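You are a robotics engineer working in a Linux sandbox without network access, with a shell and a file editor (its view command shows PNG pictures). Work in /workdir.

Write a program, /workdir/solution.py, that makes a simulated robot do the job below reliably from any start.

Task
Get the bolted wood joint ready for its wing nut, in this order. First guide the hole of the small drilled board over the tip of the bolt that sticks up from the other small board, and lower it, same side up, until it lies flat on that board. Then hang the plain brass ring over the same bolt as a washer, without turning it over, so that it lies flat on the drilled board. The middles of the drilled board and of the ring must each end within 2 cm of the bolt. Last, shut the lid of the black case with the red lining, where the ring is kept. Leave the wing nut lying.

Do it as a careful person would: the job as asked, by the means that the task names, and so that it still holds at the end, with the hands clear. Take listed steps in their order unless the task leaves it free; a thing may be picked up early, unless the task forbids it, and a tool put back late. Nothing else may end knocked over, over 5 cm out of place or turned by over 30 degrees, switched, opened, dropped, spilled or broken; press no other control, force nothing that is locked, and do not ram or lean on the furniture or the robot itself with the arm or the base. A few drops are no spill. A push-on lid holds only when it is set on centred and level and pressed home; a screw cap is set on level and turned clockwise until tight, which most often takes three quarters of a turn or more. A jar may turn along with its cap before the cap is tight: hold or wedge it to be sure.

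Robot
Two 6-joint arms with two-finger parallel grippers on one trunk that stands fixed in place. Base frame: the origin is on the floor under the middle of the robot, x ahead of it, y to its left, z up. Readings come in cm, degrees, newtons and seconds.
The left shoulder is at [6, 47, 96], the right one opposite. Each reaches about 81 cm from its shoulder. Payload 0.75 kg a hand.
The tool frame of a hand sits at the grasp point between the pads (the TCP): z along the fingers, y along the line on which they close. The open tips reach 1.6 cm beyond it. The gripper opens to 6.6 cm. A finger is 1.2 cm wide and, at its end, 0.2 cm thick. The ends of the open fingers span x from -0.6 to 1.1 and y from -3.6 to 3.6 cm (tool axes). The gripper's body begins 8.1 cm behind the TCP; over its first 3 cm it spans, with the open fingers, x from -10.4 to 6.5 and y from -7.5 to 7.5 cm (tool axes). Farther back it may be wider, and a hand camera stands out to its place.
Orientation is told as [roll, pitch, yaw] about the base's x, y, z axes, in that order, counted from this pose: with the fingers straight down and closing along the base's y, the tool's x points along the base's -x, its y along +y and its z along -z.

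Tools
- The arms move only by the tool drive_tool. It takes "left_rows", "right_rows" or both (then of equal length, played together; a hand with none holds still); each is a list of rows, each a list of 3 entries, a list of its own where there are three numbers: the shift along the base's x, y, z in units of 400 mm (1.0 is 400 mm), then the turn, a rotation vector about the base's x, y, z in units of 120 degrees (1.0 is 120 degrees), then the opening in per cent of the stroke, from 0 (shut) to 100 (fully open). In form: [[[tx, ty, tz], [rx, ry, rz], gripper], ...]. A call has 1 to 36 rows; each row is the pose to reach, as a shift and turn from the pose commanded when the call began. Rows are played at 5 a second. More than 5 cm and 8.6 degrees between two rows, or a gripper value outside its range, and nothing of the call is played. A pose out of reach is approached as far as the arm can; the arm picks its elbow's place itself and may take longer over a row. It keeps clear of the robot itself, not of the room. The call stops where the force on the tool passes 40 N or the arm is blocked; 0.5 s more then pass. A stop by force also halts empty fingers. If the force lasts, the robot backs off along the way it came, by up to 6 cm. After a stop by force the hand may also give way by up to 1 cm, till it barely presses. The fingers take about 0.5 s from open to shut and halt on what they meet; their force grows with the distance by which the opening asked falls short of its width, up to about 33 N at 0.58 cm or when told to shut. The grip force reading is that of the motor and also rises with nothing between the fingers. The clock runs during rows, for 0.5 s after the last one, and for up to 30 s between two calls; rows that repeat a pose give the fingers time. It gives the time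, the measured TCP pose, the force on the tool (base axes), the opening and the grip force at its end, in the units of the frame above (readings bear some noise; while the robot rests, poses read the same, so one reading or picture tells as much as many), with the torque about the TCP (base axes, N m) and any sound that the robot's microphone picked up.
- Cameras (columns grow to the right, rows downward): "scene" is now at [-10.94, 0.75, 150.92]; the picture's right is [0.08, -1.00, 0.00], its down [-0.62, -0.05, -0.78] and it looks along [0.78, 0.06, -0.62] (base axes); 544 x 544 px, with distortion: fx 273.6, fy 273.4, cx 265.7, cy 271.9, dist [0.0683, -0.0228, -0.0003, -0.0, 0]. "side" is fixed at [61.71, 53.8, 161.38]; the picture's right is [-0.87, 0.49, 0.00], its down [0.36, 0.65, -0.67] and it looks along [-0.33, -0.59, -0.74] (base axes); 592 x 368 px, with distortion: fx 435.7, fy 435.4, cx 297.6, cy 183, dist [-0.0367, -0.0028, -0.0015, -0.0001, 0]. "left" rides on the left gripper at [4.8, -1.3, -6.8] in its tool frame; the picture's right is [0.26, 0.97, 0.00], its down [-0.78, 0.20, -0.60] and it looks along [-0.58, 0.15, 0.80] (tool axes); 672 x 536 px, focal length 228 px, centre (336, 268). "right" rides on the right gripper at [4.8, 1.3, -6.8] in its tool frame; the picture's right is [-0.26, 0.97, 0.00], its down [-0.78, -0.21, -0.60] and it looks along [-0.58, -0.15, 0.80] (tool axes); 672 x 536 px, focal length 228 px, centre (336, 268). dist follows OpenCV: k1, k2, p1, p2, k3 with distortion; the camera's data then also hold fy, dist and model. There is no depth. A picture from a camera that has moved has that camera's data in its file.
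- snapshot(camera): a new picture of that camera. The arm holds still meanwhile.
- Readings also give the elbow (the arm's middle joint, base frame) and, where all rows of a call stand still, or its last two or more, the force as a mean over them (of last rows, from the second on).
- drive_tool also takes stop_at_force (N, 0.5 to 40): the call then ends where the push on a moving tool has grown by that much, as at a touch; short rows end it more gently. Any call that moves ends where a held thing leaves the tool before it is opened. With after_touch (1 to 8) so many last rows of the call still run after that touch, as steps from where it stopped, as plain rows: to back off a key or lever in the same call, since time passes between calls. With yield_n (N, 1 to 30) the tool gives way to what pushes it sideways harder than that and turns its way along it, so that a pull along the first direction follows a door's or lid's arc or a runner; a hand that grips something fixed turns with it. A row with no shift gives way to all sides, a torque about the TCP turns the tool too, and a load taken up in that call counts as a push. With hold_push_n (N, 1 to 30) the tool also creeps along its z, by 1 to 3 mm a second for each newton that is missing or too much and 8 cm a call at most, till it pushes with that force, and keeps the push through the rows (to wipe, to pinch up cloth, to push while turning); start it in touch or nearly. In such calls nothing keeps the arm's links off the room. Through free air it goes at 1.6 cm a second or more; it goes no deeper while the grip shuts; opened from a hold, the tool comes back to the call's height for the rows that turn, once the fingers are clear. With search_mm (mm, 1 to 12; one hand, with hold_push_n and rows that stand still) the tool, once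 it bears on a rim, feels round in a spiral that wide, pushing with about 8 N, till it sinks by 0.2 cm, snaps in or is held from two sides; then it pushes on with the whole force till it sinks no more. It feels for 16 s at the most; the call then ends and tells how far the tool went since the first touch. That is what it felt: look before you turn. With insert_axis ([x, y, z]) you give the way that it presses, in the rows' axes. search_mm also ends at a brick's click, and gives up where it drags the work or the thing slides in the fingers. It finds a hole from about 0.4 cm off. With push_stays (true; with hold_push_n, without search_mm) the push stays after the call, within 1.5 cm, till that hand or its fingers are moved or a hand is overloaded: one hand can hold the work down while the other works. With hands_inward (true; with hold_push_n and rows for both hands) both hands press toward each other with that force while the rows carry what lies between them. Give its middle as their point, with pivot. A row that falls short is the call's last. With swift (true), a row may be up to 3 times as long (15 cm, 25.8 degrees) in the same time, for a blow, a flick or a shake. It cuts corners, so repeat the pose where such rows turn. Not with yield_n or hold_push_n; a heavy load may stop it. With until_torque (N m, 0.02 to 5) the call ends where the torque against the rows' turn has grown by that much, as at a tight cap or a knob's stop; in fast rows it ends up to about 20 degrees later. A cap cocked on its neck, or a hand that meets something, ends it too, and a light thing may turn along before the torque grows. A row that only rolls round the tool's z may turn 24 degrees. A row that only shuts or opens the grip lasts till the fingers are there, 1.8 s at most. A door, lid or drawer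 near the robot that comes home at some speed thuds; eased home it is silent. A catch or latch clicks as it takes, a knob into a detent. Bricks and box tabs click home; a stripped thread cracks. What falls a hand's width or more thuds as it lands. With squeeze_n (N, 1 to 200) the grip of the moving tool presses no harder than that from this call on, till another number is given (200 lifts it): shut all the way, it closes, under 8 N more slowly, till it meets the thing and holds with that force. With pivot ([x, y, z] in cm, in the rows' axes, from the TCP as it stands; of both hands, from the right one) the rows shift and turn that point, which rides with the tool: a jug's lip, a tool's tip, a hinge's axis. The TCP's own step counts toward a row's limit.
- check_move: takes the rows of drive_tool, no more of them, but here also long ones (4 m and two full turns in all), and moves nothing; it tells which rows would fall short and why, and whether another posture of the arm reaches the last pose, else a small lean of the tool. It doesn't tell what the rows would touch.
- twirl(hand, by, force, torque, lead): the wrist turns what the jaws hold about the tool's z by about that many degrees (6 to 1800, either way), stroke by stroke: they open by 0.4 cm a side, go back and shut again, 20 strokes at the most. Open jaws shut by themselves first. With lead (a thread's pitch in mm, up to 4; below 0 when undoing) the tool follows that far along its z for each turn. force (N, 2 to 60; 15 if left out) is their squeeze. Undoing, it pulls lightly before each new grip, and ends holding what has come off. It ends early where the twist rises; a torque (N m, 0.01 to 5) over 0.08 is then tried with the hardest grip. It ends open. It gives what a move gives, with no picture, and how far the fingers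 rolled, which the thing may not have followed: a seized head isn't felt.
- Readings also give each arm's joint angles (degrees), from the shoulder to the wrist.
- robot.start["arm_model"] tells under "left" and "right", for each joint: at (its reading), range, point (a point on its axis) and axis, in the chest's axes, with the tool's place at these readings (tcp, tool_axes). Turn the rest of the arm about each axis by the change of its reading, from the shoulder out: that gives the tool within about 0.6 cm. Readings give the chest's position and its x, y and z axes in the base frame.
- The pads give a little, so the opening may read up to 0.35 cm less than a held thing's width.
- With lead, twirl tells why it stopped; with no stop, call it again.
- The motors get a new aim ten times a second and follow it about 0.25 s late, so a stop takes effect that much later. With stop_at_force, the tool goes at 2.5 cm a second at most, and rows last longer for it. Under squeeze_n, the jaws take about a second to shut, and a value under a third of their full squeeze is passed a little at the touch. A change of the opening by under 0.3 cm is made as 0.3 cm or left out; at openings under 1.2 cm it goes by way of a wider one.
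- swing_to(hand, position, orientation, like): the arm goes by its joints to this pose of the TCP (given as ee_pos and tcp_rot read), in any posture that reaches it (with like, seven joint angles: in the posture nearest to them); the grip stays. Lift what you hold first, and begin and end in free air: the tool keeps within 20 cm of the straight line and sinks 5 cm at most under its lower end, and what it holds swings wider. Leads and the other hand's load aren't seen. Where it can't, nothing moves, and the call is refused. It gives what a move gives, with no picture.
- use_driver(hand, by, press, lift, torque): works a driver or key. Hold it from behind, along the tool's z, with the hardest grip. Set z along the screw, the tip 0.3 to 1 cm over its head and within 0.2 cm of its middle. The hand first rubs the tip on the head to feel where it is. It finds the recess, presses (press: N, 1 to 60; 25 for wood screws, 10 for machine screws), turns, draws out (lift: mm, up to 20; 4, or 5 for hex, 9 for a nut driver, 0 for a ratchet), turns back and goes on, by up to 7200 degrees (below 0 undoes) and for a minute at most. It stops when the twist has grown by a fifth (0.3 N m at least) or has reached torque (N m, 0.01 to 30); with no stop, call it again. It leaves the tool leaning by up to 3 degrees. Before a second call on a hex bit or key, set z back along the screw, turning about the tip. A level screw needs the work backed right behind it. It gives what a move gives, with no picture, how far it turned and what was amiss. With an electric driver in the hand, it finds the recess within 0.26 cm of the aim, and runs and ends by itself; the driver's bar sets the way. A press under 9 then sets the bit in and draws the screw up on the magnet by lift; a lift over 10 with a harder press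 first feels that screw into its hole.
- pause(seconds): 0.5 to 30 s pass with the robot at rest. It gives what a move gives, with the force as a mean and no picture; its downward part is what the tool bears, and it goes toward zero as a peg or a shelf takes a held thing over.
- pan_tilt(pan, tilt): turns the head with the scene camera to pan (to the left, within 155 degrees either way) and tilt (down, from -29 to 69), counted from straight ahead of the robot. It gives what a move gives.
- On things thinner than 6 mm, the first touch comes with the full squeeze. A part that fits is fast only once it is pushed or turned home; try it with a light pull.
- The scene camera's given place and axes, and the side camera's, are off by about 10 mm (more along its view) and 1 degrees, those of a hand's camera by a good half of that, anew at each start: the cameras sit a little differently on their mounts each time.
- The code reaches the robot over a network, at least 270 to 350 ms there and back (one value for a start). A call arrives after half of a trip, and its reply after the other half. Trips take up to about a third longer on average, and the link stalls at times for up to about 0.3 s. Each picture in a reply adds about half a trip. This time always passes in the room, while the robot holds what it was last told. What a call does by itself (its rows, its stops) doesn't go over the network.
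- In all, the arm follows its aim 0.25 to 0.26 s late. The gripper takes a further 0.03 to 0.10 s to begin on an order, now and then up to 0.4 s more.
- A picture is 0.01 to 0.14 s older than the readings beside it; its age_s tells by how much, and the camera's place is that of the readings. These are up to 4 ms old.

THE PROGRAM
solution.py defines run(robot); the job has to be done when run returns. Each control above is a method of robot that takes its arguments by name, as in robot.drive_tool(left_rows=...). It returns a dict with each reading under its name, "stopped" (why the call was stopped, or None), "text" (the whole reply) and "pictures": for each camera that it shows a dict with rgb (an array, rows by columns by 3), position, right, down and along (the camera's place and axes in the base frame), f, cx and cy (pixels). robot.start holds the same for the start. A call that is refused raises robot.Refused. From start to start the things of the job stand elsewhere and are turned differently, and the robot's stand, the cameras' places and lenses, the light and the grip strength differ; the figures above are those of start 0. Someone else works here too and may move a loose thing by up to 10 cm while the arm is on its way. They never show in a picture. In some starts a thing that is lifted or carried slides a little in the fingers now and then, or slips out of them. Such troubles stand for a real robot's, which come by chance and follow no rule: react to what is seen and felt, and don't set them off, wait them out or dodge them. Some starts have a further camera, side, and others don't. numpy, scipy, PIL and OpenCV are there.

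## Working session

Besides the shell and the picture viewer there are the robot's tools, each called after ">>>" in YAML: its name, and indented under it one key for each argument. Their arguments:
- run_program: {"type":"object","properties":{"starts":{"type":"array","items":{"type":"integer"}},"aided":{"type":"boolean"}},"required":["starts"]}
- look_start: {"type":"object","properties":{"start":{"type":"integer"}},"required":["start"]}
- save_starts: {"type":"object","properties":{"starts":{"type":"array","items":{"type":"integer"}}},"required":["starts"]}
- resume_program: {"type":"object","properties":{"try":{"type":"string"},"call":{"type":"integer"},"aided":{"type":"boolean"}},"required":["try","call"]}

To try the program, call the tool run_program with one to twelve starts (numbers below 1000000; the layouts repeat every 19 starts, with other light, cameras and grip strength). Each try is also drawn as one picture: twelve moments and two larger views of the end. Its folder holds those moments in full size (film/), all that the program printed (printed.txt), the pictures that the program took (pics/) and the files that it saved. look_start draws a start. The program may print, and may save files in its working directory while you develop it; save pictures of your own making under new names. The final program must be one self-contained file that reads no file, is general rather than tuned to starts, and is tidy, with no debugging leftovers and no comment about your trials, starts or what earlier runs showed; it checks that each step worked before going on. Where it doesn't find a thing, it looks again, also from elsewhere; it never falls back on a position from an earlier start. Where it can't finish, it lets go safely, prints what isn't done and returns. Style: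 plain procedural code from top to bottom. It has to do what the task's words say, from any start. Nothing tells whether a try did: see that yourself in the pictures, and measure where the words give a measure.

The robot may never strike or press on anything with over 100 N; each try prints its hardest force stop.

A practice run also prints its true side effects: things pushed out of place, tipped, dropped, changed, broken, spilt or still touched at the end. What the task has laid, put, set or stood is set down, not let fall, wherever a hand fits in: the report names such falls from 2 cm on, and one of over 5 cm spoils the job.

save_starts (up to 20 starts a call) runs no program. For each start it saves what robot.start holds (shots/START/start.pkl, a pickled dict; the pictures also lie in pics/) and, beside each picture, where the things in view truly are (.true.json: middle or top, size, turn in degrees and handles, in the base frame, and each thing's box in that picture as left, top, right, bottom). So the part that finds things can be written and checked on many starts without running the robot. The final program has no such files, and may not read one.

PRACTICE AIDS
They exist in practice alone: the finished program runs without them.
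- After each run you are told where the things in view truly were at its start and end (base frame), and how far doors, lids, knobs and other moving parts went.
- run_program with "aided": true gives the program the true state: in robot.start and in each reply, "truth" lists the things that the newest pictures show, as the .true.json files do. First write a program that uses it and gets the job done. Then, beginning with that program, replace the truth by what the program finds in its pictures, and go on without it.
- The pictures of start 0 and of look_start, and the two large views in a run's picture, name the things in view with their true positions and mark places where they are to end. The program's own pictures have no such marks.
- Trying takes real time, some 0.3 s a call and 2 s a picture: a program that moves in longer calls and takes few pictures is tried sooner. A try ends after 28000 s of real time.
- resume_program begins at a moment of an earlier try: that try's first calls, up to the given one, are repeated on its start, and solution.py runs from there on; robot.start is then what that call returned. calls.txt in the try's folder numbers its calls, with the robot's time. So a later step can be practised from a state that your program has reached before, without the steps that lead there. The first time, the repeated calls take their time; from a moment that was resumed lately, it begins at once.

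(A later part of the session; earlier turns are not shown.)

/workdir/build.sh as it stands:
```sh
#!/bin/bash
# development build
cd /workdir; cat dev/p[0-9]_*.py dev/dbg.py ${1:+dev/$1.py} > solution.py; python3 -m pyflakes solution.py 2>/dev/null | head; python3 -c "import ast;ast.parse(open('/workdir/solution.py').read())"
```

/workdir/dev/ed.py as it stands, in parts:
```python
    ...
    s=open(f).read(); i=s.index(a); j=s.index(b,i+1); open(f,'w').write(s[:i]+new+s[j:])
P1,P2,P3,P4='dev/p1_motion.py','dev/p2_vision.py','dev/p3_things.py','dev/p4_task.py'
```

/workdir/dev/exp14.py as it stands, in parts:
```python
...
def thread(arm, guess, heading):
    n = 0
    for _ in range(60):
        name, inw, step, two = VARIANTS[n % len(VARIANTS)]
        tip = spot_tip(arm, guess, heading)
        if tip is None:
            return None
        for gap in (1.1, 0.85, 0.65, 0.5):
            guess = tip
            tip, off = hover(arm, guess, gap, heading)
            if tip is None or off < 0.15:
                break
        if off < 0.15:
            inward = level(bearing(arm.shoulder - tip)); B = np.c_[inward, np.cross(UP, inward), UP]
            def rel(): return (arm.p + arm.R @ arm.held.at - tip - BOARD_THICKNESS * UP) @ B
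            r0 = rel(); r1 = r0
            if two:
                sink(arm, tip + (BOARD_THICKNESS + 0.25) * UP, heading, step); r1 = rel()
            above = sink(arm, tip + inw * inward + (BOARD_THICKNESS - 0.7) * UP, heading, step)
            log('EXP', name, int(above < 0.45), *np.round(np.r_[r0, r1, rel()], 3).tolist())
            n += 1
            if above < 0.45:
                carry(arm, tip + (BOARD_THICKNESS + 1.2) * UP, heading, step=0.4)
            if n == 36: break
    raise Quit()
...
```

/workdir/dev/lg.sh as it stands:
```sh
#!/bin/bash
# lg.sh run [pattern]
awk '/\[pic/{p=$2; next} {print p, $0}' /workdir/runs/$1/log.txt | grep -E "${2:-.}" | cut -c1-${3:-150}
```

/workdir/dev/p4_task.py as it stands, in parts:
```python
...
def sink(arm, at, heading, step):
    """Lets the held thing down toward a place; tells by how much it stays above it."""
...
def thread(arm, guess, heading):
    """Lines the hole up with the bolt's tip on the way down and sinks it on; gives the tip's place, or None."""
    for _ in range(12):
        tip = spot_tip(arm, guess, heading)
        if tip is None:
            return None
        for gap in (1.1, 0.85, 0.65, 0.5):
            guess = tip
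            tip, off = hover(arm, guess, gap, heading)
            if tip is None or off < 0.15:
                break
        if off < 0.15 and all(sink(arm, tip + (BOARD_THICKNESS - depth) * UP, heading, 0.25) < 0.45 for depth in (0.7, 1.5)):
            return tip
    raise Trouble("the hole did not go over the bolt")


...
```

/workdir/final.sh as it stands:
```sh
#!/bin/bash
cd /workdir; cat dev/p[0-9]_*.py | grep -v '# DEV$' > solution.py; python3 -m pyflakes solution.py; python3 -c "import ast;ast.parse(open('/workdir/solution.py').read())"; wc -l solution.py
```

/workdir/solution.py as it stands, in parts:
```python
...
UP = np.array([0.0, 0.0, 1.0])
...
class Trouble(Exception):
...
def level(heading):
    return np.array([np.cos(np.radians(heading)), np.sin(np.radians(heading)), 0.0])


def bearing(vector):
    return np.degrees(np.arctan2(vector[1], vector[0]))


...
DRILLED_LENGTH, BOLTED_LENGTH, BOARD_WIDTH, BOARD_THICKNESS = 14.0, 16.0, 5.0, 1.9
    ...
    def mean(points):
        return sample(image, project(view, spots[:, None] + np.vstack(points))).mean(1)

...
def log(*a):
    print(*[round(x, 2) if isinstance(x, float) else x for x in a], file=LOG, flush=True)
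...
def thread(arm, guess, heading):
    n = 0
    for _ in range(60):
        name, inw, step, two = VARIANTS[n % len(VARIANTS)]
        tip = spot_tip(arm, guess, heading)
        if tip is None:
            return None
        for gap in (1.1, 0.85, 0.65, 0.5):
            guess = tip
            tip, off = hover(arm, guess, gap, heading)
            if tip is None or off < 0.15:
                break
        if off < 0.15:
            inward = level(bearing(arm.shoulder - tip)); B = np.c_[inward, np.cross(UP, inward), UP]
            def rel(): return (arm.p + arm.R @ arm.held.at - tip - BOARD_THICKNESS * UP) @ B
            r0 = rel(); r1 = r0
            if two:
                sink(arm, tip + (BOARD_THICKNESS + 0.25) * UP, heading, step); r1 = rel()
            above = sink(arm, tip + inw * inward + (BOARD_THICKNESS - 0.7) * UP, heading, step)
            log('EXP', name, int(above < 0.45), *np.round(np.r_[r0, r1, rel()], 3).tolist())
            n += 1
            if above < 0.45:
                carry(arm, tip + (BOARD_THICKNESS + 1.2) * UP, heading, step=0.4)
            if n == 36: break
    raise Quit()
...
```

```bash
cd /workdir && cp dev/final_048.txt solution.py; cat > dev/t53.py <<'E'
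import glob,sys,numpy as np,collections
np.set_printoptions(precision=2,suppress=True,linewidth=200)
R=collections.defaultdict(list); per=collections.defaultdict(lambda: collections.defaultdict(list))
for f in sorted(glob.glob(f'/workdir/runs/{sys.argv[1]}_*/log.txt')):
    for l in open(f):
        if l.startswith('EXP'):
            w=l.split(); R[w[1]].append([float(x) for x in w[2:]]); per[f.split('/')[-2]][w[1]].append(int(w[2]))
for k,v in R.items():
    v=np.array(v); ok=v[:,0]>0
    print(k,len(v),'ok',ok.sum(),'| start ok',v[ok,1:4].mean(0),'bad',v[~ok,1:4].mean(0) if (~ok).any() else '','| mid',v[:,4:7].mean(0),v[:,4:7].std(0),'| end ok',v[ok,7:10].mean(0),'bad',v[~ok,7:10].mean(0) if (~ok).any() else '')
for r,d in per.items(): print(r,{k:''.join(map(str,v)) for k,v in d.items()})
E
python dev/t53.py 050; dev/lg.sh 050_start39 'close|TROUBLE' 200 | head -30
```

```text
A 38 ok 18 | start ok [ 0.06 -0.01  0.87] bad [ 0.04 -0.    0.97] | mid [ 0.05 -0.01  0.92] [0.08 0.07 0.28] | end ok [ 0.06  0.03 -0.63] bad [-0.24 -0.01  0.02]
in08 38 ok 22 | start ok [ 0.05 -0.05  1.01] bad [ 0.06 -0.03  0.93] | mid [ 0.05 -0.04  0.98] [0.06 0.07 0.28] | end ok [ 0.11  0.05 -0.64] bad [-0.2   0.02  0.04]
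in16 38 ok 26 | start ok [ 0.05 -0.02  0.84] bad [ 0.04 -0.03  0.87] | mid [ 0.05 -0.03  0.85] [0.08 0.05 0.19] | end ok [ 0.16  0.04 -0.58] bad [-0.14  0.01  0.03]
slow 37 ok 11 | start ok [ 0.03 -0.03  0.96] bad [ 0.03 -0.02  0.93] | mid [ 0.03 -0.03  0.94] [0.07 0.07 0.26] | end ok [ 0.09  0.02 -0.65] bad [-0.21  0.    0.06]
two 37 ok 16 | start ok [ 0.02 -0.03  0.96] bad [ 0.06 -0.    0.92] | mid [0.   0.01 0.3 ] [0.09 0.07 0.12] | end ok [ 0.04  0.02 -0.68] bad [-0.22  0.01  0.04]
fast 37 ok 12 | start ok [ 0.05 -0.03  0.83] bad [ 0.05 -0.02  1.01] | mid [ 0.05 -0.02  0.95] [0.08 0.06 0.3 ] | end ok [ 0.05  0.02 -0.67] bad [-0.2  -0.01  0.02]
050_start144 {'A': '10100000', 'in08': '11001011', 'in16': '10001110', 'slow': '0010000', 'two': '1000001', 'fast': '0010001'}
050_start39 {'A': '010111', 'in08': '011101', 'in16': '011111', 'slow': '001101', 'two': '110111', 'fast': '100000'}
050_start42 {'A': '000101', 'in08': '011111', 'in16': '111110', 'slow': '010000', 'two': '101001', 'fast': '100101'}
050_start48 {'A': '000010', 'in08': '111001', 'in16': '111110', 'slow': '001110', 'two': '100100', 'fast': '000000'}
050_start97 {'A': '111111', 'in08': '001010', 'in16': '011011', 'slow': '011100', 'two': '010011', 'fast': '110100'}
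050_start99 {'A': '010110', 'in08': '001010', 'in16': '010101', 'slow': '000000', 'two': '000001', 'fast': '001101'}
5   close 11 [44.13 20.05 81.83] [0. 0.] [ 0.02 -0.21  0.26]
7 TROUBLE mount_board the hand could not close in 28.2 [43.72 20.28 86.96] 6.01  None None
9 TROUBLE check_board the drilled board is not on the bolt 35.7 [43.76 20.02 94.22] 6.6  None None
10   close 11 [44.8  14.97 81.66] [0. 0.] [-0.23 -0.05 -0.7 ]
11   close 5 [44.91 14.89 81.85] [0. 0.] [ 0.15 -0.15  0.19]
12   close 2.2 [44.87 14.88 81.86] [0. 0.] [ 0.14 -0.04  0.19]
13   close 0 [44.83 14.89 81.86] [0. 0.] [0.04 0.07 0.07]
```

```bash
cd /workdir && sed -i "s/^VARIANTS = .*/VARIANTS = [('in12', 0.12, 0.25, 0), ('in18', 0.18, 0.25, 0), ('in24', 0.24, 0.25, 0), ('in30', 0.30, 0.25, 0), ('in38', 0.38, 0.25, 0)]/; s/if n == 36/if n == 40/" dev/exp14.py && ./build.sh exp14
```

```text
(no output)
```

>>> run_program:
  starts: [97,99,23,27,144,46,52,132]

```text
start 97: the program ran to its end; ended at 409 s after 313 calls; force stops 0; side effects: lap board is still touched; picture: runs/051_start97/film.png
truly, at the start (base frame, cm): drilled board middle [42.2, 16.3, 80.9], turned -90.0 degrees; board with bolt middle [39.2, 4.8, 83.1], turned 30.0 degrees; brass ring middle [37.9, -15.3, 85.4], turned -90.0 degrees; red-lined case lid middle [52.7, -20.4, 92.2], turned to 104.0 degrees (shut 0.0, open 104.0); cleaner spray trigger middle [41.7, -35.1, 102.6], turned to -0.0 degrees (shut 0.0, open 22.0); weed control spray trigger middle [50.9, -34.5, 102.6], turned to -0.0 degrees (shut 0.0, open 22.0); cleaner spray bottle middle [39.3, -37.8, 93.5], turned -132.0 degrees; buffing pad middle [37.9, -15.3, 82.9], turned -90.0 degrees; red-lined case middle [42.0,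 -19.8, 82.5], turned -93.0 degrees; weed control spray bottle middle [48.5, -37.2, 93.5], turned -132.0 degrees; coiled black cable middle [43.8, -23.4, 81.6]; glue bottle cap middle [30.8, -53.3, 91.1], turned -150.0 degrees; wing nut middle [57.0, 8.0, 81.0], turned -90.0 degrees; small screwdriver middle [52.7, 26.2, 82.0], turned -2.0 degrees; smoked plastic case lid middle [69.9, -17.1, 104.3], turned to -0.0 degrees (shut 0.0, open 100.0); 30 mm bolt middle [59.6, -2.0, 80.9], turned -75.0 degrees
truly, at the end (base frame, cm): drilled board middle [35.9, 8.6, 87.2], turned -115.0 degrees; board with bolt middle [35.9, 8.4, 83.1], turned 30.0 degrees; brass ring middle [37.9, -15.3, 85.4], turned -90.0 degrees; red-lined case lid middle [52.7, -20.4, 92.2], turned to 104.0 degrees (shut 0.0, open 104.0); wing nut middle [57.0, 8.0, 81.0], turned -90.0 degrees; small screwdriver middle [52.7, 26.2, 82.0], turned -2.0 degrees; buffing pad middle [37.9, -15.3, 82.9], turned -90.0 degrees; pliers handle middle [48.7, 28.6, 80.4], turned to 0.0 degrees (shut 0.0, open 30.0); cleaner spray trigger middle [41.7, -35.1, 102.6], turned to -0.0 degrees (shut 0.0, open 22.0); pliers middle [48.5, 30.5, 80.4], turned -12.0 degrees; 30 mm bolt middle [59.6, -2.0, 80.9], turned -75.0 degrees; bent chrome tube middle [57.6, 25.3, 81.1], turned -106.0 degrees; red-lined case middle [42.0, -19.8, 82.5], turned -93.0 degrees; 30 mm bolt middle [63.3, -1.9, 80.9], turned -115.0 degrees; 40 mm bolt middle [59.7, -11.8, 80.9], turned -75.0 degrees; weed control spray trigger middle [50.9, -34.5, 102.6], turned to -0.0 degrees (shut 0.0, open 22.0)
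truly, parts that move: red-lined case lid turns from 0 (shut) to 104 (open) degrees: 104 at the start, 104 to 104 on the way, 104 at the end; cleaner spray trigger turns from 0 (shut) to 22 (open) degrees: -0 at the start, -0 to -0 on the way, -0 at the end; weed control spray trigger turns from 0 (shut) to 22 (open) degrees: -0 at the start, -0 to -0 on the way, -0 at the end; smoked plastic case lid turns from 0 (shut) to 100 (open) degrees: -0 at the start, -0 to -0 on the way, -0 at the end; pliers handle turns from 0 (shut) to 30 (open) degrees: 0 at the start, 0 to 0 on the way, 0 at the end

start 99: the program ran to its end; ended at 485 s after 399 calls; force stops 0; side effects: lap board is still touched; picture: runs/051_start99/film.png
truly, at the start (base frame, cm): drilled board middle [41.4, 21.0, 80.9], turned -90.0 degrees; board with bolt middle [39.1, 6.2, 83.1], turned -84.0 degrees; brass ring middle [37.9, -15.3, 85.4], turned -90.0 degrees; red-lined case lid middle [52.7, -20.4, 92.2], turned to 104.0 degrees (shut 0.0, open 104.0); cleaner spray trigger middle [41.7, -35.1, 102.6], turned to -0.0 degrees (shut 0.0, open 22.0); weed control spray trigger middle [50.9, -34.5, 102.6], turned to -0.0 degrees (shut 0.0, open 22.0); buffing pad middle [37.9, -15.3, 82.9], turned -90.0 degrees; cleaner spray bottle middle [39.3, -37.8, 93.5], turned -132.0 degrees; red-lined case middle [42.0, -19.8, 82.5], turned -93.0 degrees; coiled black cable middle [43.8, -23.4, 81.6]; weed control spray bottle middle [48.5, -37.2, 93.5], turned -132.0 degrees; smoked plastic case lid middle [69.9, -17.2, 104.3], turned to -0.0 degrees (shut 0.0, open 100.0); small screwdriver middle [52.7, 26.2, 82.0], turned -2.0 degrees; glue bottle cap middle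 [30.8, -53.3, 91.1], turned -150.0 degrees; wing nut middle [57.0, 8.0, 81.0], turned -90.0 degrees; smoked plastic case middle [70.0, -17.2, 101.0], turned -90.0 degrees
truly, at the end (base frame, cm): drilled board middle [38.8, 8.1, 88.1], turned -114.0 degrees; board with bolt middle [38.6, 8.5, 83.1], turned -84.0 degrees; brass ring middle [37.9, -15.3, 85.4], turned -90.0 degrees; red-lined case lid middle [52.7, -20.4, 92.2], turned to 104.0 degrees (shut 0.0, open 104.0); wing nut middle [57.0, 8.0, 81.0], turned -90.0 degrees; small screwdriver middle [52.7, 26.2, 82.0], turned -2.0 degrees; buffing pad middle [37.9, -15.3, 82.9], turned -90.0 degrees; pliers handle middle [48.7, 28.6, 80.4], turned to 0.0 degrees (shut 0.0, open 30.0); cleaner spray trigger middle [41.7, -35.1, 102.6], turned to -0.0 degrees (shut 0.0, open 22.0); bent chrome tube middle [57.7, 25.3, 81.1], turned -106.0 degrees; red-lined case middle [42.0, -19.8, 82.5], turned -93.0 degrees; weed control spray trigger middle [50.9, -34.5, 102.6], turned to -0.0 degrees (shut 0.0, open 22.0); coiled black cable middle [43.8, -23.4, 81.6]; cleaner spray bottle middle [39.3, -37.8, 93.5], turned -132.0 degrees; glue bottle cap middle [30.8, -53.3, 91.1], turned -150.0 degrees; oilstone middle [66.8, 32.6, 81.9], turned -87.0 degrees
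truly, parts that move: red-lined case lid turns from 0 (shut) to 104 (open) degrees: 104 at the start, 104 to 104 on the way, 104 at the end; cleaner spray trigger turns from 0 (shut) to 22 (open) degrees: -0 at the start, -0 to -0 on the way, -0 at the end; weed control spray trigger turns from 0 (shut) to 22 (open) degrees: -0 at the start, -0 to -0 on the way, -0 at the end; smoked plastic case lid turns from 0 (shut) to 100 (open) degrees: -0 at the start, -0 to -0 on the way, -0 at the end; pliers handle turns from 0 (shut) to 30 (open) degrees: 0 at the start, 0 to 0 on the way, 0 at the end

start 23: the program ran to its end; ended at 482 s after 392 calls; force stops 0; side effects: lap board is still touched; picture: runs/051_start23/film.png
truly, at the start (base frame, cm): drilled board middle [41.4, 21.0, 80.9], turned -90.0 degrees; board with bolt middle [39.1, 6.2, 83.1], turned -84.0 degrees; brass ring middle [37.9, -15.3, 85.4], turned -90.0 degrees; red-lined case lid middle [52.7, -20.4, 92.2], turned to 104.0 degrees (shut 0.0, open 104.0); cleaner spray trigger middle [41.7, -35.1, 102.6], turned to -0.0 degrees (shut 0.0, open 22.0); weed control spray trigger middle [50.9, -34.5, 102.6], turned to -0.0 degrees (shut 0.0, open 22.0); buffing pad middle [37.9, -15.3, 82.9], turned -90.0 degrees; cleaner spray bottle middle [39.3, -37.8, 93.5], turned -132.0 degrees; red-lined case middle [42.0, -19.8, 82.5], turned -93.0 degrees; coiled black cable middle [43.8, -23.4, 81.6]; weed control spray bottle middle [48.5, -37.2, 93.5], turned -132.0 degrees; glue bottle cap middle [30.8, -53.3, 91.1], turned -150.0 degrees; smoked plastic case lid middle [69.9, -17.1, 104.3], turned to -0.0 degrees (shut 0.0, open 100.0); small screwdriver middle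 [52.7, 26.2, 82.0], turned -2.0 degrees; wing nut middle [57.0, 8.0, 81.0], turned -90.0 degrees; smoked plastic case middle [70.0, -17.1, 101.0], turned -90.0 degrees
truly, at the end (base frame, cm): drilled board middle [38.1, 9.0, 88.3], turned -114.0 degrees; board with bolt middle [37.8, 9.3, 83.1], turned -83.0 degrees; brass ring middle [37.9, -15.3, 85.4], turned -90.0 degrees; red-lined case lid middle [52.7, -20.4, 92.2], turned to 104.0 degrees (shut 0.0, open 104.0); wing nut middle [57.0, 8.0, 81.0], turned -90.0 degrees; small screwdriver middle [52.7, 26.2, 82.0], turned -2.0 degrees; pliers handle middle [48.7, 28.6, 80.4], turned to 0.0 degrees (shut 0.0, open 30.0); cleaner spray trigger middle [41.7, -35.1, 102.6], turned to -0.0 degrees (shut 0.0, open 22.0); buffing pad middle [37.9, -15.3, 82.9], turned -90.0 degrees; pliers middle [48.5, 30.5, 80.4], turned -12.0 degrees; 30 mm bolt middle [59.6, -2.0, 80.9], turned -75.0 degrees; bent chrome tube middle [57.6, 25.3, 81.1], turned -106.0 degrees; red-lined case middle [42.0, -19.8, 82.5], turned -93.0 degrees; 40 mm bolt middle [59.7, -11.8, 80.9], turned -75.0 degrees; weed control spray trigger middle [50.9, -34.5, 102.6], turned to -0.0 degrees (shut 0.0, open 22.0); cleaner spray bottle middle [39.3, -37.8, 93.5], turned -132.0 degrees
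truly, parts that move: red-lined case lid turns from 0 (shut) to 104 (open) degrees: 104 at the start, 104 to 104 on the way, 104 at the end; cleaner spray trigger turns from 0 (shut) to 22 (open) degrees: -0 at the start, -0 to -0 on the way, -0 at the end; weed control spray trigger turns from 0 (shut) to 22 (open) degrees: -0 at the start, -0 to -0 on the way, -0 at the end; smoked plastic case lid turns from 0 (shut) to 100 (open) degrees: -0 at the start, -0 to -0 on the way, -0 at the end; pliers handle turns from 0 (shut) to 30 (open) degrees: 0 at the start, 0 to 0 on the way, 0 at the end

start 27: the program ran to its end; ended at 424 s after 310 calls; force stops 0; side effects: lap board is still touched; lap board does not stay where it was left; picture: runs/051_start27/film.png
truly, at the start (base frame, cm): drilled board middle [43.4, 14.2, 80.9], turned -90.0 degrees; board with bolt middle [47.1, 2.7, 83.1], turned 162.0 degrees; brass ring middle [42.9, -10.3, 85.4], turned -90.0 degrees; red-lined case lid middle [57.7, -15.4, 92.2], turned to 104.0 degrees (shut 0.0, open 104.0); cleaner spray trigger middle [46.7, -30.1, 102.6], turned to -0.0 degrees (shut 0.0, open 22.0); weed control spray trigger middle [55.9, -29.5, 102.6], turned to -0.0 degrees (shut 0.0, open 22.0); cleaner spray bottle middle [44.3, -32.8, 93.5], turned -132.0 degrees; weed control spray bottle middle [53.5, -32.2, 93.5], turned -132.0 degrees; glue bottle cap middle [35.8, -48.3, 91.1], turned -150.0 degrees; buffing pad middle [42.9, -10.3, 82.9], turned -90.0 degrees; coiled black cable middle [48.8, -18.4, 81.6]; red-lined case middle [47.0, -14.8, 82.5], turned -93.0 degrees; glue bottle middle [35.8, -48.3, 86.2], turned -150.0 degrees; putty tin middle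 [46.3, -53.5, 90.8], turned -150.0 degrees; steel rod middle [50.3, -56.2, 97.2], turned 2.0 degrees; wax tin middle [45.3, -53.5, 85.0], turned -150.0 degrees
truly, at the end (base frame, cm): drilled board middle [45.3, 4.7, 87.1], turned -105.0 degrees; board with bolt middle [45.4, 4.6, 83.1], turned 161.0 degrees; brass ring middle [42.9, -10.3, 85.4], turned -90.0 degrees; red-lined case lid middle [57.7, -15.4, 92.2], turned to 104.0 degrees (shut 0.0, open 104.0); buffing pad middle [42.9, -10.3, 82.9], turned -90.0 degrees; wing nut middle [62.0, 13.0, 81.0], turned -90.0 degrees; red-lined case middle [47.0, -14.8, 82.5], turned -93.0 degrees; coiled black cable middle [48.8, -18.4, 81.6]; small screwdriver middle [57.7, 31.2, 82.0], turned -2.0 degrees; cleaner spray trigger middle [46.7, -30.1, 102.6], turned to -0.0 degrees (shut 0.0, open 22.0); pliers handle middle [53.7, 33.6, 80.4], turned to 0.0 degrees (shut 0.0, open 30.0); bent chrome tube middle [62.6, 30.3, 81.1], turned -106.0 degrees; pliers middle [53.5, 35.5, 80.4], turned -12.0 degrees; glue bottle cap middle [35.8, -48.3, 91.1], turned -150.0 degrees; parts organiser lid middle [75.3, -11.8, 87.8], turned to -0.0 degrees (shut 0.0, open 92.0); parts organiser middle [75.3, -11.8, 83.4], turned -90.0 degrees
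truly, parts that move: red-lined case lid turns from 0 (shut) to 104 (open) degrees: 104 at the start, 104 to 104 on the way, 104 at the end; cleaner spray trigger turns from 0 (shut) to 22 (open) degrees: -0 at the start, -0 to -0 on the way, -0 at the end; weed control spray trigger turns from 0 (shut) to 22 (open) degrees: -0 at the start, -0 to -0 on the way, -0 at the end; pliers handle turns from 0 (shut) to 30 (open) degrees: 0 at the start, 0 to 0 on the way, 0 at the end; parts organiser lid turns from 0 (shut) to 92 (open) degrees: -0 at the start, -0 to -0 on the way, -0 at the end

start 144: the program ran to its end; ended at 445 s after 332 calls; force stops 0; side effects: lap board is still touched; lap board does not stay where it was left; picture: runs/051_start144/film.png
truly, at the start (base frame, cm): drilled board middle [38.6, 25.2, 80.9], turned -90.0 degrees; board with bolt middle [41.0, 10.3, 83.1], turned 103.0 degrees; brass ring middle [37.9, -10.3, 85.4], turned -90.0 degrees; red-lined case lid middle [52.7, -15.4, 92.2], turned to 104.0 degrees (shut 0.0, open 104.0); cleaner spray trigger middle [41.7, -30.1, 102.6], turned to -0.0 degrees (shut 0.0, open 22.0); buffing pad middle [37.9, -10.3, 82.9], turned -90.0 degrees; weed control spray trigger middle [50.9, -29.5, 102.6], turned to -0.0 degrees (shut 0.0, open 22.0); cleaner spray bottle middle [39.3, -32.8, 93.5], turned -132.0 degrees; red-lined case middle [42.0, -14.8, 82.5], turned -93.0 degrees; coiled black cable middle [43.8, -18.4, 81.6]; weed control spray bottle middle [48.5, -32.2, 93.5], turned -132.0 degrees; glue bottle cap middle [30.8, -48.3, 91.1], turned -150.0 degrees; small screwdriver middle [52.7, 31.2, 82.0], turned -2.0 degrees; wing nut middle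 [57.0, 13.0, 81.0], turned -90.0 degrees; smoked plastic case lid middle [69.9, -12.1, 104.3], turned to -0.0 degrees (shut 0.0, open 100.0); pliers handle middle [48.7, 33.6, 80.4], turned to 0.0 degrees (shut 0.0, open 30.0)
truly, at the end (base frame, cm): drilled board middle [39.3, 12.9, 87.1], turned -110.0 degrees; board with bolt middle [39.4, 12.8, 83.1], turned 104.0 degrees; brass ring middle [37.9, -10.3, 85.4], turned -90.0 degrees; red-lined case lid middle [52.7, -15.4, 92.2], turned to 104.0 degrees (shut 0.0, open 104.0); wing nut middle [57.0, 13.0, 81.0], turned -90.0 degrees; small screwdriver middle [52.7, 31.2, 82.0], turned -2.0 degrees; cleaner spray trigger middle [41.7, -30.1, 102.6], turned to -0.0 degrees (shut 0.0, open 22.0); buffing pad middle [37.9, -10.3, 82.9], turned -90.0 degrees; 30 mm bolt middle [59.6, 3.0, 80.9], turned -75.0 degrees; pliers handle middle [48.7, 33.6, 80.4], turned to 0.0 degrees (shut 0.0, open 30.0); pliers middle [48.5, 35.5, 80.4], turned -12.0 degrees; bent chrome tube middle [57.6, 30.3, 81.1], turned -106.0 degrees; 30 mm bolt middle [63.3, 3.1, 80.9], turned -115.0 degrees; red-lined case middle [42.0, -14.8, 82.5], turned -93.0 degrees; 40 mm bolt middle [59.7, -6.8, 80.9], turned -75.0 degrees; cleaner spray bottle middle [39.3, -32.8, 93.5], turned -132.0 degrees
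truly, parts that move: red-lined case lid turns from 0 (shut) to 104 (open) degrees: 104 at the start, 104 to 104 on the way, 104 at the end; cleaner spray trigger turns from 0 (shut) to 22 (open) degrees: -0 at the start, -0 to -0 on the way, -0 at the end; weed control spray trigger turns from 0 (shut) to 22 (open) degrees: -0 at the start, -0 to -0 on the way, -0 at the end; smoked plastic case lid turns from 0 (shut) to 100 (open) degrees: -0 at the start, -0 to -0 on the way, -0 at the end; pliers handle turns from 0 (shut) to 30 (open) degrees: 0 at the start, 0 to 0 on the way, 0 at the end

start 46: the program ran to its end; ended at 471 s after 359 calls; force stops 0; side effects: lap board is still touched; lap board does not stay where it was left; picture: runs/051_start46/film.png
truly, at the start (base frame, cm): drilled board middle [43.4, 14.2, 80.9], turned -90.0 degrees; board with bolt middle [47.1, 2.7, 83.1], turned 162.0 degrees; brass ring middle [42.9, -10.3, 85.4], turned -90.0 degrees; red-lined case lid middle [57.7, -15.4, 92.2], turned to 104.0 degrees (shut 0.0, open 104.0); cleaner spray trigger middle [46.7, -30.1, 102.6], turned to -0.0 degrees (shut 0.0, open 22.0); cleaner spray bottle middle [44.3, -32.8, 93.5], turned -132.0 degrees; weed control spray trigger middle [55.9, -29.5, 102.6], turned to -0.0 degrees (shut 0.0, open 22.0); buffing pad middle [42.9, -10.3, 82.9], turned -90.0 degrees; weed control spray bottle middle [53.5, -32.2, 93.5], turned -132.0 degrees; glue bottle cap middle [35.8, -48.3, 91.1], turned -150.0 degrees; red-lined case middle [47.0, -14.8, 82.5], turned -93.0 degrees; coiled black cable middle [48.8, -18.4, 81.6]; glue bottle middle [35.8, -48.3, 86.2], turned -150.0 degrees; putty tin middle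 [46.3, -53.5, 90.8], turned -150.0 degrees; steel rod middle [50.3, -56.2, 97.2], turned 2.0 degrees
truly, at the end (base frame, cm): drilled board middle [44.3, 5.4, 87.1], turned -105.0 degrees; board with bolt middle [44.3, 5.3, 83.1], turned 161.0 degrees; brass ring middle [42.9, -10.3, 85.4], turned -90.0 degrees; red-lined case lid middle [57.7, -15.4, 92.2], turned to 104.0 degrees (shut 0.0, open 104.0); buffing pad middle [42.9, -10.3, 82.9], turned -90.0 degrees; wing nut middle [62.0, 13.0, 81.0], turned -90.0 degrees; red-lined case middle [47.0, -14.8, 82.5], turned -93.0 degrees; coiled black cable middle [48.8, -18.4, 81.6]; small screwdriver middle [57.7, 31.2, 82.0], turned -2.0 degrees; cleaner spray trigger middle [46.7, -30.1, 102.6], turned to -0.0 degrees (shut 0.0, open 22.0); pliers handle middle [53.7, 33.6, 80.4], turned to 0.0 degrees (shut 0.0, open 30.0); bent chrome tube middle [62.7, 30.3, 81.1], turned -106.0 degrees; pliers middle [53.5, 35.5, 80.4], turned -12.0 degrees; glue bottle cap middle [35.8, -48.3, 91.1], turned -150.0 degrees; cleaner spray bottle middle [44.3, -32.8, 93.5], turned -132.0 degrees; parts organiser lid middle [75.3, -11.8, 87.8], turned to -0.0 degrees (shut 0.0, open 92.0)
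truly, parts that move: red-lined case lid turns from 0 (shut) to 104 (open) degrees: 104 at the start, 104 to 104 on the way, 104 at the end; cleaner spray trigger turns from 0 (shut) to 22 (open) degrees: -0 at the start, -0 to -0 on the way, -0 at the end; weed control spray trigger turns from 0 (shut) to 22 (open) degrees: -0 at the start, -0 to -0 on the way, -0 at the end; pliers handle turns from 0 (shut) to 30 (open) degrees: 0 at the start, 0 to 0 on the way, 0 at the end; parts organiser lid turns from 0 (shut) to 92 (open) degrees: -0 at the start, -0 to -0 on the way, -0 at the end

start 52: the program ran to its end; ended at 429 s after 304 calls; force stops 0; side effects: lap board is still touched; picture: runs/051_start52/film.png
truly, at the start (base frame, cm): drilled board middle [42.0, 21.2, 80.9], turned -90.0 degrees; board with bolt middle [43.1, 7.4, 83.1], turned -95.0 degrees; brass ring middle [37.9, -10.3, 85.4], turned -90.0 degrees; red-lined case lid middle [52.7, -15.4, 92.2], turned to 104.0 degrees (shut 0.0, open 104.0); cleaner spray trigger middle [41.7, -30.1, 102.6], turned to -0.0 degrees (shut 0.0, open 22.0); weed control spray trigger middle [50.9, -29.5, 102.6], turned to -0.0 degrees (shut 0.0, open 22.0); cleaner spray bottle middle [39.3, -32.8, 93.5], turned -132.0 degrees; buffing pad middle [37.9, -10.3, 82.9], turned -90.0 degrees; red-lined case middle [42.0, -14.8, 82.5], turned -93.0 degrees; weed control spray bottle middle [48.5, -32.2, 93.5], turned -132.0 degrees; coiled black cable middle [43.8, -18.4, 81.6]; glue bottle cap middle [30.8, -48.3, 91.1], turned -150.0 degrees; smoked plastic case lid middle [69.9, -12.1, 104.3], turned to -0.0 degrees (shut 0.0, open 100.0); smoked plastic case middle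 [70.0, -12.1, 101.0], turned -90.0 degrees; glue bottle middle [30.8, -48.3, 86.2], turned -150.0 degrees; wing nut middle [57.0, 13.0, 81.0], turned -90.0 degrees
truly, at the end (base frame, cm): drilled board middle [41.5, 9.8, 87.2], turned -110.0 degrees; board with bolt middle [41.7, 9.6, 83.1], turned -93.0 degrees; brass ring middle [37.9, -10.3, 85.4], turned -90.0 degrees; red-lined case lid middle [52.7, -15.4, 92.2], turned to 104.0 degrees (shut 0.0, open 104.0); wing nut middle [57.0, 13.0, 81.0], turned -90.0 degrees; buffing pad middle [37.9, -10.3, 82.9], turned -90.0 degrees; cleaner spray trigger middle [41.7, -30.1, 102.6], turned to -0.0 degrees (shut 0.0, open 22.0); small screwdriver middle [52.7, 31.2, 82.0], turned -2.0 degrees; red-lined case middle [42.0, -14.8, 82.5], turned -93.0 degrees; pliers handle middle [48.7, 33.6, 80.4], turned to 0.0 degrees (shut 0.0, open 30.0); bent chrome tube middle [57.6, 30.3, 81.1], turned -106.0 degrees; pliers middle [48.5, 35.5, 80.4], turned -12.0 degrees; coiled black cable middle [43.8, -18.4, 81.6]; cleaner spray bottle middle [39.3, -32.8, 93.5], turned -132.0 degrees; weed control spray trigger middle [50.9, -29.5, 102.6], turned to -0.0 degrees (shut 0.0, open 22.0); glue bottle cap middle [30.8, -48.3, 91.1], turned -150.0 degrees
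truly, parts that move: red-lined case lid turns from 0 (shut) to 104 (open) degrees: 104 at the start, 104 to 104 on the way, 104 at the end; cleaner spray trigger turns from 0 (shut) to 22 (open) degrees: -0 at the start, -0 to -0 on the way, -0 at the end; weed control spray trigger turns from 0 (shut) to 22 (open) degrees: -0 at the start, -0 to -0 on the way, -0 at the end; smoked plastic case lid turns from 0 (shut) to 100 (open) degrees: -0 at the start, -0 to -0 on the way, -0 at the end; pliers handle turns from 0 (shut) to 30 (open) degrees: 0 at the start, 0 to 0 on the way, 0 at the end; oilstone box lid turns from 0 (shut) to 108 (open) degrees: 108 at the start, 108 to 108 on the way, 108 at the end

start 132: the program ran to its end; ended at 437 s after 314 calls; force stops 0; side effects: lap joint was pushed out of place; lap board is still touched; lap board does not stay where it was left; picture: runs/051_start132/film.png
truly, at the start (base frame, cm): drilled board middle [46.2, 18.5, 80.9], turned -90.0 degrees; board with bolt middle [47.5, 3.0, 83.1], turned 84.0 degrees; brass ring middle [42.9, -15.3, 85.4], turned -90.0 degrees; red-lined case lid middle [57.7, -20.4, 92.2], turned to 104.0 degrees (shut 0.0, open 104.0); cleaner spray trigger middle [46.7, -35.1, 102.6], turned to -0.0 degrees (shut 0.0, open 22.0); buffing pad middle [42.9, -15.3, 82.9], turned -90.0 degrees; weed control spray trigger middle [55.9, -34.5, 102.6], turned to -0.0 degrees (shut 0.0, open 22.0); cleaner spray bottle middle [44.3, -37.8, 93.5], turned -132.0 degrees; red-lined case middle [47.0, -19.8, 82.5], turned -93.0 degrees; coiled black cable middle [48.8, -23.4, 81.6]; weed control spray bottle middle [53.5, -37.2, 93.5], turned -132.0 degrees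; glue bottle cap middle [35.8, -53.3, 91.1], turned -150.0 degrees; glue bottle middle [35.8, -53.3, 86.2], turned -150.0 degrees; small screwdriver middle [57.7, 26.2, 82.0], turned -2.0 degrees; wing nut middle [62.0, 8.0, 81.0], turned -90.0 degrees
truly, at the end (base frame, cm): drilled board middle [42.7, 7.6, 87.1], turned -110.0 degrees; board with bolt middle [42.8, 7.5, 83.1], turned 87.0 degrees; brass ring middle [42.9, -15.3, 85.4], turned -90.0 degrees; red-lined case lid middle [57.7, -20.4, 92.2], turned to 104.0 degrees (shut 0.0, open 104.0); wing nut middle [62.0, 8.0, 81.0], turned -90.0 degrees; small screwdriver middle [57.7, 26.2, 82.0], turned -2.0 degrees; buffing pad middle [42.9, -15.3, 82.9], turned -90.0 degrees; pliers middle [53.5, 30.5, 80.4], turned -12.0 degrees; bent chrome tube middle [62.6, 25.3, 81.1], turned -106.0 degrees; red-lined case middle [47.0, -19.8, 82.5], turned -93.0 degrees; cleaner spray trigger middle [46.7, -35.1, 102.6], turned to -0.0 degrees (shut 0.0, open 22.0); coiled black cable middle [48.8, -23.4, 81.6]; cleaner spray bottle middle [44.3, -37.8, 93.5], turned -132.0 degrees; glue bottle cap middle [35.8, -53.3, 91.1], turned -150.0 degrees; weed control spray trigger middle [55.9, -34.5, 102.6], turned to -0.0 degrees (shut 0.0, open 22.0); oilstone middle [71.8, 32.6, 81.9], turned -87.0 degrees
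truly, parts that move: red-lined case lid turns from 0 (shut) to 104 (open) degrees: 104 at the start, 104 to 104 on the way, 104 at the end; cleaner spray trigger turns from 0 (shut) to 22 (open) degrees: -0 at the start, -0 to -0 on the way, -0 at the end; weed control spray trigger turns from 0 (shut) to 22 (open) degrees: -0 at the start, -0 to -0 on the way, -0 at the end; pliers handle turns from 0 (shut) to 30 (open) degrees: 0 at the start, 0 to 0 on the way, 0 at the end; parts organiser lid turns from 0 (shut) to 92 (open) degrees: -0 at the start, -0 to -0 on the way, -0 at the end
```

```bash
cd /workdir && cp dev/final_048.txt solution.py; python dev/t53.py 051
```

```text
in12 64 ok 43 | start ok [ 0.02 -0.02  1.03] bad [0.05 0.   0.86] | mid [ 0.03 -0.01  0.97] [0.07 0.06 0.26] | end ok [ 0.13  0.04 -0.61] bad [-0.1  -0.    0.03]
in18 64 ok 49 | start ok [0.03 0.   0.82] bad [ 0.01 -0.02  0.84] | mid [ 0.02 -0.    0.83] [0.08 0.07 0.25] | end ok [ 0.14  0.02 -0.55] bad [-0.07 -0.01 -0.  ]
in24 64 ok 40 | start ok [0.02 0.01 0.89] bad [ 0.03 -0.04  0.92] | mid [ 0.02 -0.01  0.9 ] [0.07 0.07 0.24] | end ok [ 0.21  0.03 -0.57] bad [-0.   -0.    0.03]
in30 64 ok 36 | start ok [ 0.03 -0.02  0.89] bad [ 0.02 -0.    0.94] | mid [ 0.02 -0.02  0.91] [0.06 0.06 0.26] | end ok [ 0.24  0.03 -0.61] bad [ 0.1  -0.03 -0.01]
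in38 64 ok 26 | start ok [ 0.02 -0.    0.83] bad [ 0.01 -0.01  0.97] | mid [ 0.01 -0.01  0.92] [0.06 0.07 0.25] | end ok [ 0.3   0.06 -0.56] bad [ 0.15 -0.01 -0.01]
051_start132 {'in12': '11111111', 'in18': '11111111', 'in24': '11101111', 'in30': '11100111', 'in38': '01011110'}
051_start144 {'in12': '00011101', 'in18': '11111110', 'in24': '00101101', 'in30': '11001100', 'in38': '11101010'}
051_start23 {'in12': '10101111', 'in18': '01111111', 'in24': '11011110', 'in30': '01011111', 'in38': '10110001'}
051_start27 {'in12': '11011111', 'in18': '00011111', 'in24': '11011111', 'in30': '10101110', 'in38': '00000100'}
051_start46 {'in12': '11111110', 'in18': '11111111', 'in24': '10001011', 'in30': '00011111', 'in38': '01010100'}
051_start52 {'in12': '10111000', 'in18': '01010011', 'in24': '10111101', 'in30': '11000000', 'in38': '00100000'}
051_start97 {'in12': '11011011', 'in18': '01111011', 'in24': '10000111', 'in30': '00101101', 'in38': '10010100'}
051_start99 {'in12': '00000010', 'in18': '01100011', 'in24': '00010100', 'in30': '01110100', 'in38': '00010111'}
```

```bash
cd /workdir && python - <<'E'
p='dev/p4_task.py'
s=open(p).read()
old='''        if off < 0.15 and all(sink(arm, tip + (BOARD_THICKNESS - depth) * UP, heading, 0.25) < 0.45 for depth in (0.7, 1.5)):
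            return tip
'''
new='''        if off < 0.15:
            aim = tip + 0.17 * level(bearing(arm.shoulder - tip))   # the soft arm gives outward as the board meets the tip
            if all(sink(arm, aim + (BOARD_THICKNESS - depth) * UP, heading, 0.25) < 0.45 for depth in (0.7, 1.5)):
                return aim
'''
assert s.count(old)==1
s=s.replace(old,new)
open(p,'w').write(s)
E
./final.sh; diff dev/final_048.txt solution.py; cp solution.py dev/final_052.txt
```

```text
1180 solution.py
935,936c935,938
<         if off < 0.15 and all(sink(arm, tip + (BOARD_THICKNESS - depth) * UP, heading, 0.25) < 0.45 for depth in (0.7, 1.5)):
<             return tip
---
>         if off < 0.15:
>             aim = tip + 0.17 * level(bearing(arm.shoulder - tip))   # the soft arm gives outward as the board meets the tip
>             if all(sink(arm, aim + (BOARD_THICKNESS - depth) * UP, heading, 0.25) < 0.45 for depth in (0.7, 1.5)):
>                 return aim
python3.13: No module named pyflakes
```

>>> run_program:
  starts: [150,151,152,153,154,155,156,157,158,159,160,161]

```text
start 150: the program ran to its end; ended at 172 s after 98 calls; force stops 0; side effects: none; picture: runs/052_start150/film.png
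truly, at the start (base frame, cm): drilled board middle [45.7, 23.2, 80.9], turned -90.0 degrees; board with bolt middle [51.9, 5.9, 83.1], turned -123.0 degrees; brass ring middle [42.9, -10.3, 85.4], turned -90.0 degrees; red-lined case lid middle [57.7, -15.4, 92.2], turned to 104.0 degrees (shut 0.0, open 104.0); cleaner spray trigger middle [46.7, -30.1, 102.6], turned to -0.0 degrees (shut 0.0, open 22.0); weed control spray trigger middle [55.9, -29.5, 102.6], turned to -0.0 degrees (shut 0.0, open 22.0); cleaner spray bottle middle [44.3, -32.8, 93.5], turned -132.0 degrees; buffing pad middle [42.9, -10.3, 82.9], turned -90.0 degrees; red-lined case middle [47.0, -14.8, 82.5], turned -93.0 degrees; weed control spray bottle middle [53.5, -32.2, 93.5], turned -132.0 degrees; coiled black cable middle [48.8, -18.4, 81.6]; glue bottle cap middle [35.8, -48.3, 91.1], turned -150.0 degrees; glue bottle middle [35.8, -48.3, 86.2], turned -150.0 degrees; putty tin middle [46.3, -53.5, 90.8], turned -150.0 degrees; steel rod middle [50.3, -56.2, 97.2], turned 2.0 degrees; small screwdriver middle [57.7, 31.2, 82.0], turned -2.0 degrees
truly, at the end (base frame, cm): drilled board middle [52.0, 6.2, 82.8], turned -122.0 degrees; board with bolt middle [52.0, 6.1, 83.1], turned -123.0 degrees; brass ring middle [52.2, 6.1, 84.2], turned -70.0 degrees; red-lined case lid middle [47.0, -14.8, 86.2], turned to -0.0 degrees (shut 0.0, open 104.0); buffing pad middle [42.9, -10.3, 82.9], turned -90.0 degrees; cleaner spray trigger middle [46.7, -30.1, 102.6], turned to -0.0 degrees (shut 0.0, open 22.0); red-lined case middle [47.0, -14.8, 82.5], turned -93.0 degrees; coiled black cable middle [48.8, -18.4, 81.6]; cleaner spray bottle middle [44.3, -32.8, 93.5], turned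 -132.0 degrees; weed control spray trigger middle [55.9, -29.5, 102.6], turned to -0.0 degrees (shut 0.0, open 22.0); weed control spray bottle middle [53.5, -32.2, 93.5], turned -132.0 degrees; small screwdriver middle [57.7, 31.2, 82.0], turned -2.0 degrees; wing nut middle [62.0, 13.0, 81.0], turned -90.0 degrees; pliers handle middle [53.7, 33.6, 80.4], turned to 0.0 degrees (shut 0.0, open 30.0); pliers middle [53.5, 35.5, 80.4], turned -12.0 degrees; bent chrome tube middle [62.6, 30.3, 81.1], turned -106.0 degrees
truly, parts that move: red-lined case lid turns from 0 (shut) to 104 (open) degrees: 104 at the start, -0 to 104 on the way, -0 at the end; cleaner spray trigger turns from 0 (shut) to 22 (open) degrees: -0 at the start, -0 to -0 on the way, -0 at the end; weed control spray trigger turns from 0 (shut) to 22 (open) degrees: -0 at the start, -0 to -0 on the way, -0 at the end; pliers handle turns from 0 (shut) to 30 (open) degrees: 0 at the start, 0 to 0 on the way, 0 at the end; oilstone box lid turns from 0 (shut) to 108 (open) degrees: 108 at the start, 108 to 108 on the way, 108 at the end; parts organiser lid turns from 0 (shut) to 92 (open) degrees: -0 at the start, -0 to -0 on the way, -0 at the end; smoked plastic case lid turns from 0 (shut) to 100 (open) degrees: -0 at the start, -0 to -0 on the way, -0 at the end; clear storage box lid turns from 0 (shut) to 100 (open) degrees: -0 at the start, -0 to -0 on the way, -0 at the end

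start 151: the program ran to its end; ended at 169 s after 97 calls; force stops 0; side effects: none; picture: runs/052_start151/film.png
truly, at the start (base frame, cm): drilled board middle [46.2, 18.5, 80.9], turned -90.0 degrees; board with bolt middle [47.5, 3.0, 83.1], turned 84.0 degrees; brass ring middle [42.9, -15.3, 85.4], turned -90.0 degrees; red-lined case lid middle [57.7, -20.4, 92.2], turned to 104.0 degrees (shut 0.0, open 104.0); cleaner spray trigger middle [46.7, -35.1, 102.6], turned to -0.0 degrees (shut 0.0, open 22.0); weed control spray trigger middle [55.9, -34.5, 102.6], turned to -0.0 degrees (shut 0.0, open 22.0); cleaner spray bottle middle [44.3, -37.8, 93.5], turned -132.0 degrees; buffing pad middle [42.9, -15.3, 82.9], turned -90.0 degrees; weed control spray bottle middle [53.5, -37.2, 93.5], turned -132.0 degrees; red-lined case middle [47.0, -19.8, 82.5], turned -93.0 degrees; coiled black cable middle [48.8, -23.4, 81.6]; glue bottle cap middle [35.8, -53.3, 91.1], turned -150.0 degrees; glue bottle middle [35.8, -53.3, 86.2], turned -150.0 degrees; putty tin middle [46.3, -58.5, 90.8], turned -150.0 degrees; steel rod middle [50.3, -61.2, 97.2], turned 2.0 degrees; smoked plastic case lid middle [74.9, -17.1, 104.3], turned to -0.0 degrees (shut 0.0, open 100.0)
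truly, at the end (base frame, cm): drilled board middle [47.4, 3.0, 82.8], turned -110.0 degrees; board with bolt middle [47.4, 3.1, 83.1], turned 84.0 degrees; brass ring middle [46.4, 3.0, 84.2], turned -74.0 degrees; red-lined case lid middle [46.9, -19.8, 86.2], turned to -0.0 degrees (shut 0.0, open 104.0); buffing pad middle [42.9, -15.3, 82.9], turned -90.0 degrees; cleaner spray trigger middle [46.7, -35.1, 102.6], turned to -0.0 degrees (shut 0.0, open 22.0); red-lined case middle [47.0, -19.8, 82.5], turned -93.0 degrees; coiled black cable middle [48.8, -23.5, 81.6]; cleaner spray bottle middle [44.3, -37.8, 93.5], turned -132.0 degrees; weed control spray trigger middle [55.9, -34.5, 102.6], turned to -0.0 degrees (shut 0.0, open 22.0); weed control spray bottle middle [53.5, -37.2, 93.5], turned -132.0 degrees; small screwdriver middle [57.7, 26.2, 82.0], turned -2.0 degrees; wing nut middle [62.0, 8.0, 81.0], turned -90.0 degrees; pliers handle middle [53.7, 28.6, 80.4], turned to 0.0 degrees (shut 0.0, open 30.0); pliers middle [53.5, 30.5, 80.4], turned -12.0 degrees; bent chrome tube middle [62.6, 25.3, 81.1], turned -106.0 degrees
truly, parts that move: red-lined case lid turns from 0 (shut) to 104 (open) degrees: 104 at the start, -0 to 104 on the way, -0 at the end; cleaner spray trigger turns from 0 (shut) to 22 (open) degrees: -0 at the start, -0 to -0 on the way, -0 at the end; weed control spray trigger turns from 0 (shut) to 22 (open) degrees: -0 at the start, -0 to -0 on the way, -0 at the end; smoked plastic case lid turns from 0 (shut) to 100 (open) degrees: -0 at the start, -0 to -0 on the way, -0 at the end; pliers handle turns from 0 (shut) to 30 (open) degrees: 0 at the start, 0 to 0 on the way, 0 at the end; oilstone box lid turns from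 0 (shut) to 108 (open) degrees: 108 at the start, 108 to 108 on the way, 108 at the end; parts organiser lid turns from 0 (shut) to 92 (open) degrees: -0 at the start, -0 to -0 on the way, -0 at the end; clear storage box lid turns from 0 (shut) to 100 (open) degrees: -0 at the start, -0 to -0 on the way, -0 at the end

start 152: the program ran to its end; ended at 181 s after 100 calls; force stops 0; side effects: none; picture: runs/052_start152/film.png
truly, at the start (base frame, cm): drilled board middle [39.1, 24.4, 80.9], turned -90.0 degrees; board with bolt middle [44.4, 6.4, 83.1], turned 22.0 degrees; brass ring middle [37.9, -10.3, 85.4], turned -90.0 degrees; red-lined case lid middle [52.7, -15.4, 92.2], turned to 104.0 degrees (shut 0.0, open 104.0); cleaner spray trigger middle [41.7, -30.1, 102.6], turned to -0.0 degrees (shut 0.0, open 22.0); buffing pad middle [37.9, -10.3, 82.9], turned -90.0 degrees; weed control spray trigger middle [50.9, -29.5, 102.6], turned to -0.0 degrees (shut 0.0, open 22.0); cleaner spray bottle middle [39.3, -32.8, 93.5], turned -132.0 degrees; red-lined case middle [42.0, -14.8, 82.5], turned -93.0 degrees; coiled black cable middle [43.8, -18.4, 81.6]; weed control spray bottle middle [48.5, -32.2, 93.5], turned -132.0 degrees; glue bottle cap middle [30.8, -48.3, 91.1], turned -150.0 degrees; wing nut middle [57.0, 13.0, 81.0], turned -90.0 degrees; small screwdriver middle [52.7, 31.2, 82.0], turned -2.0 degrees; smoked plastic case lid middle [69.9, -12.2, 104.3], turned to -0.0 degrees (shut 0.0, open 100.0); glue bottle middle [30.8, -48.3, 86.2], turned -150.0 degrees
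truly, at the end (base frame, cm): drilled board middle [44.3, 6.5, 82.8], turned -110.0 degrees; board with bolt middle [44.3, 6.5, 83.1], turned 22.0 degrees; brass ring middle [44.6, 6.3, 84.2], turned -70.0 degrees; red-lined case lid middle [42.0, -14.7, 86.2], turned to -0.0 degrees (shut 0.0, open 104.0); buffing pad middle [38.0, -10.3, 82.9], turned -90.0 degrees; cleaner spray trigger middle [41.7, -30.1, 102.6], turned to -0.0 degrees (shut 0.0, open 22.0); red-lined case middle [42.1, -14.7, 82.5], turned -93.0 degrees; coiled black cable middle [43.9, -18.4, 81.6]; cleaner spray bottle middle [39.3, -32.8, 93.5], turned -132.0 degrees; weed control spray trigger middle [50.9, -29.5, 102.6], turned to -0.0 degrees (shut 0.0, open 22.0); weed control spray bottle middle [48.5, -32.2, 93.5], turned -132.0 degrees; small screwdriver middle [52.7, 31.2, 82.0], turned -2.0 degrees; wing nut middle [57.0, 13.0, 81.0], turned -90.0 degrees; pliers handle middle [48.7, 33.6, 80.4], turned to 0.0 degrees (shut 0.0, open 30.0); pliers middle [48.5, 35.5, 80.4], turned -12.0 degrees; bent chrome tube middle [57.7, 30.3, 81.1], turned -106.0 degrees
truly, parts that move: red-lined case lid turns from 0 (shut) to 104 (open) degrees: 104 at the start, -0 to 104 on the way, -0 at the end; cleaner spray trigger turns from 0 (shut) to 22 (open) degrees: -0 at the start, -0 to -0 on the way, -0 at the end; weed control spray trigger turns from 0 (shut) to 22 (open) degrees: -0 at the start, -0 to -0 on the way, -0 at the end; smoked plastic case lid turns from 0 (shut) to 100 (open) degrees: -0 at the start, -0 to -0 on the way, -0 at the end; pliers handle turns from 0 (shut) to 30 (open) degrees: 0 at the start, 0 to 0 on the way, 0 at the end; parts organiser lid turns from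 0 (shut) to 92 (open) degrees: -0 at the start, -0 to -0 on the way, -0 at the end; clear storage box lid turns from 0 (shut) to 100 (open) degrees: -0 at the start, -0 to -0 on the way, -0 at the end

start 153: the program ran to its end; ended at 211 s after 130 calls; force stops 0; side effects: none; picture: runs/052_start153/film.png
truly, at the start (base frame, cm): drilled board middle [44.2, 20.6, 80.9], turned -90.0 degrees; board with bolt middle [49.9, 4.2, 83.1], turned -50.0 degrees; brass ring middle [42.9, -15.3, 85.4], turned -90.0 degrees; red-lined case lid middle [57.7, -20.4, 92.2], turned to 104.0 degrees (shut 0.0, open 104.0); cleaner spray trigger middle [46.7, -35.1, 102.6], turned to -0.0 degrees (shut 0.0, open 22.0); weed control spray trigger middle [55.9, -34.5, 102.6], turned to -0.0 degrees (shut 0.0, open 22.0); buffing pad middle [42.9, -15.3, 82.9], turned -90.0 degrees; cleaner spray bottle middle [44.3, -37.8, 93.5], turned -132.0 degrees; red-lined case middle [47.0, -19.8, 82.5], turned -93.0 degrees; coiled black cable middle [48.8, -23.4, 81.6]; weed control spray bottle middle [53.5, -37.2, 93.5], turned -132.0 degrees; glue bottle cap middle [35.8, -53.3, 91.1], turned -150.0 degrees; small screwdriver middle [57.7, 26.2, 82.0], turned -2.0 degrees
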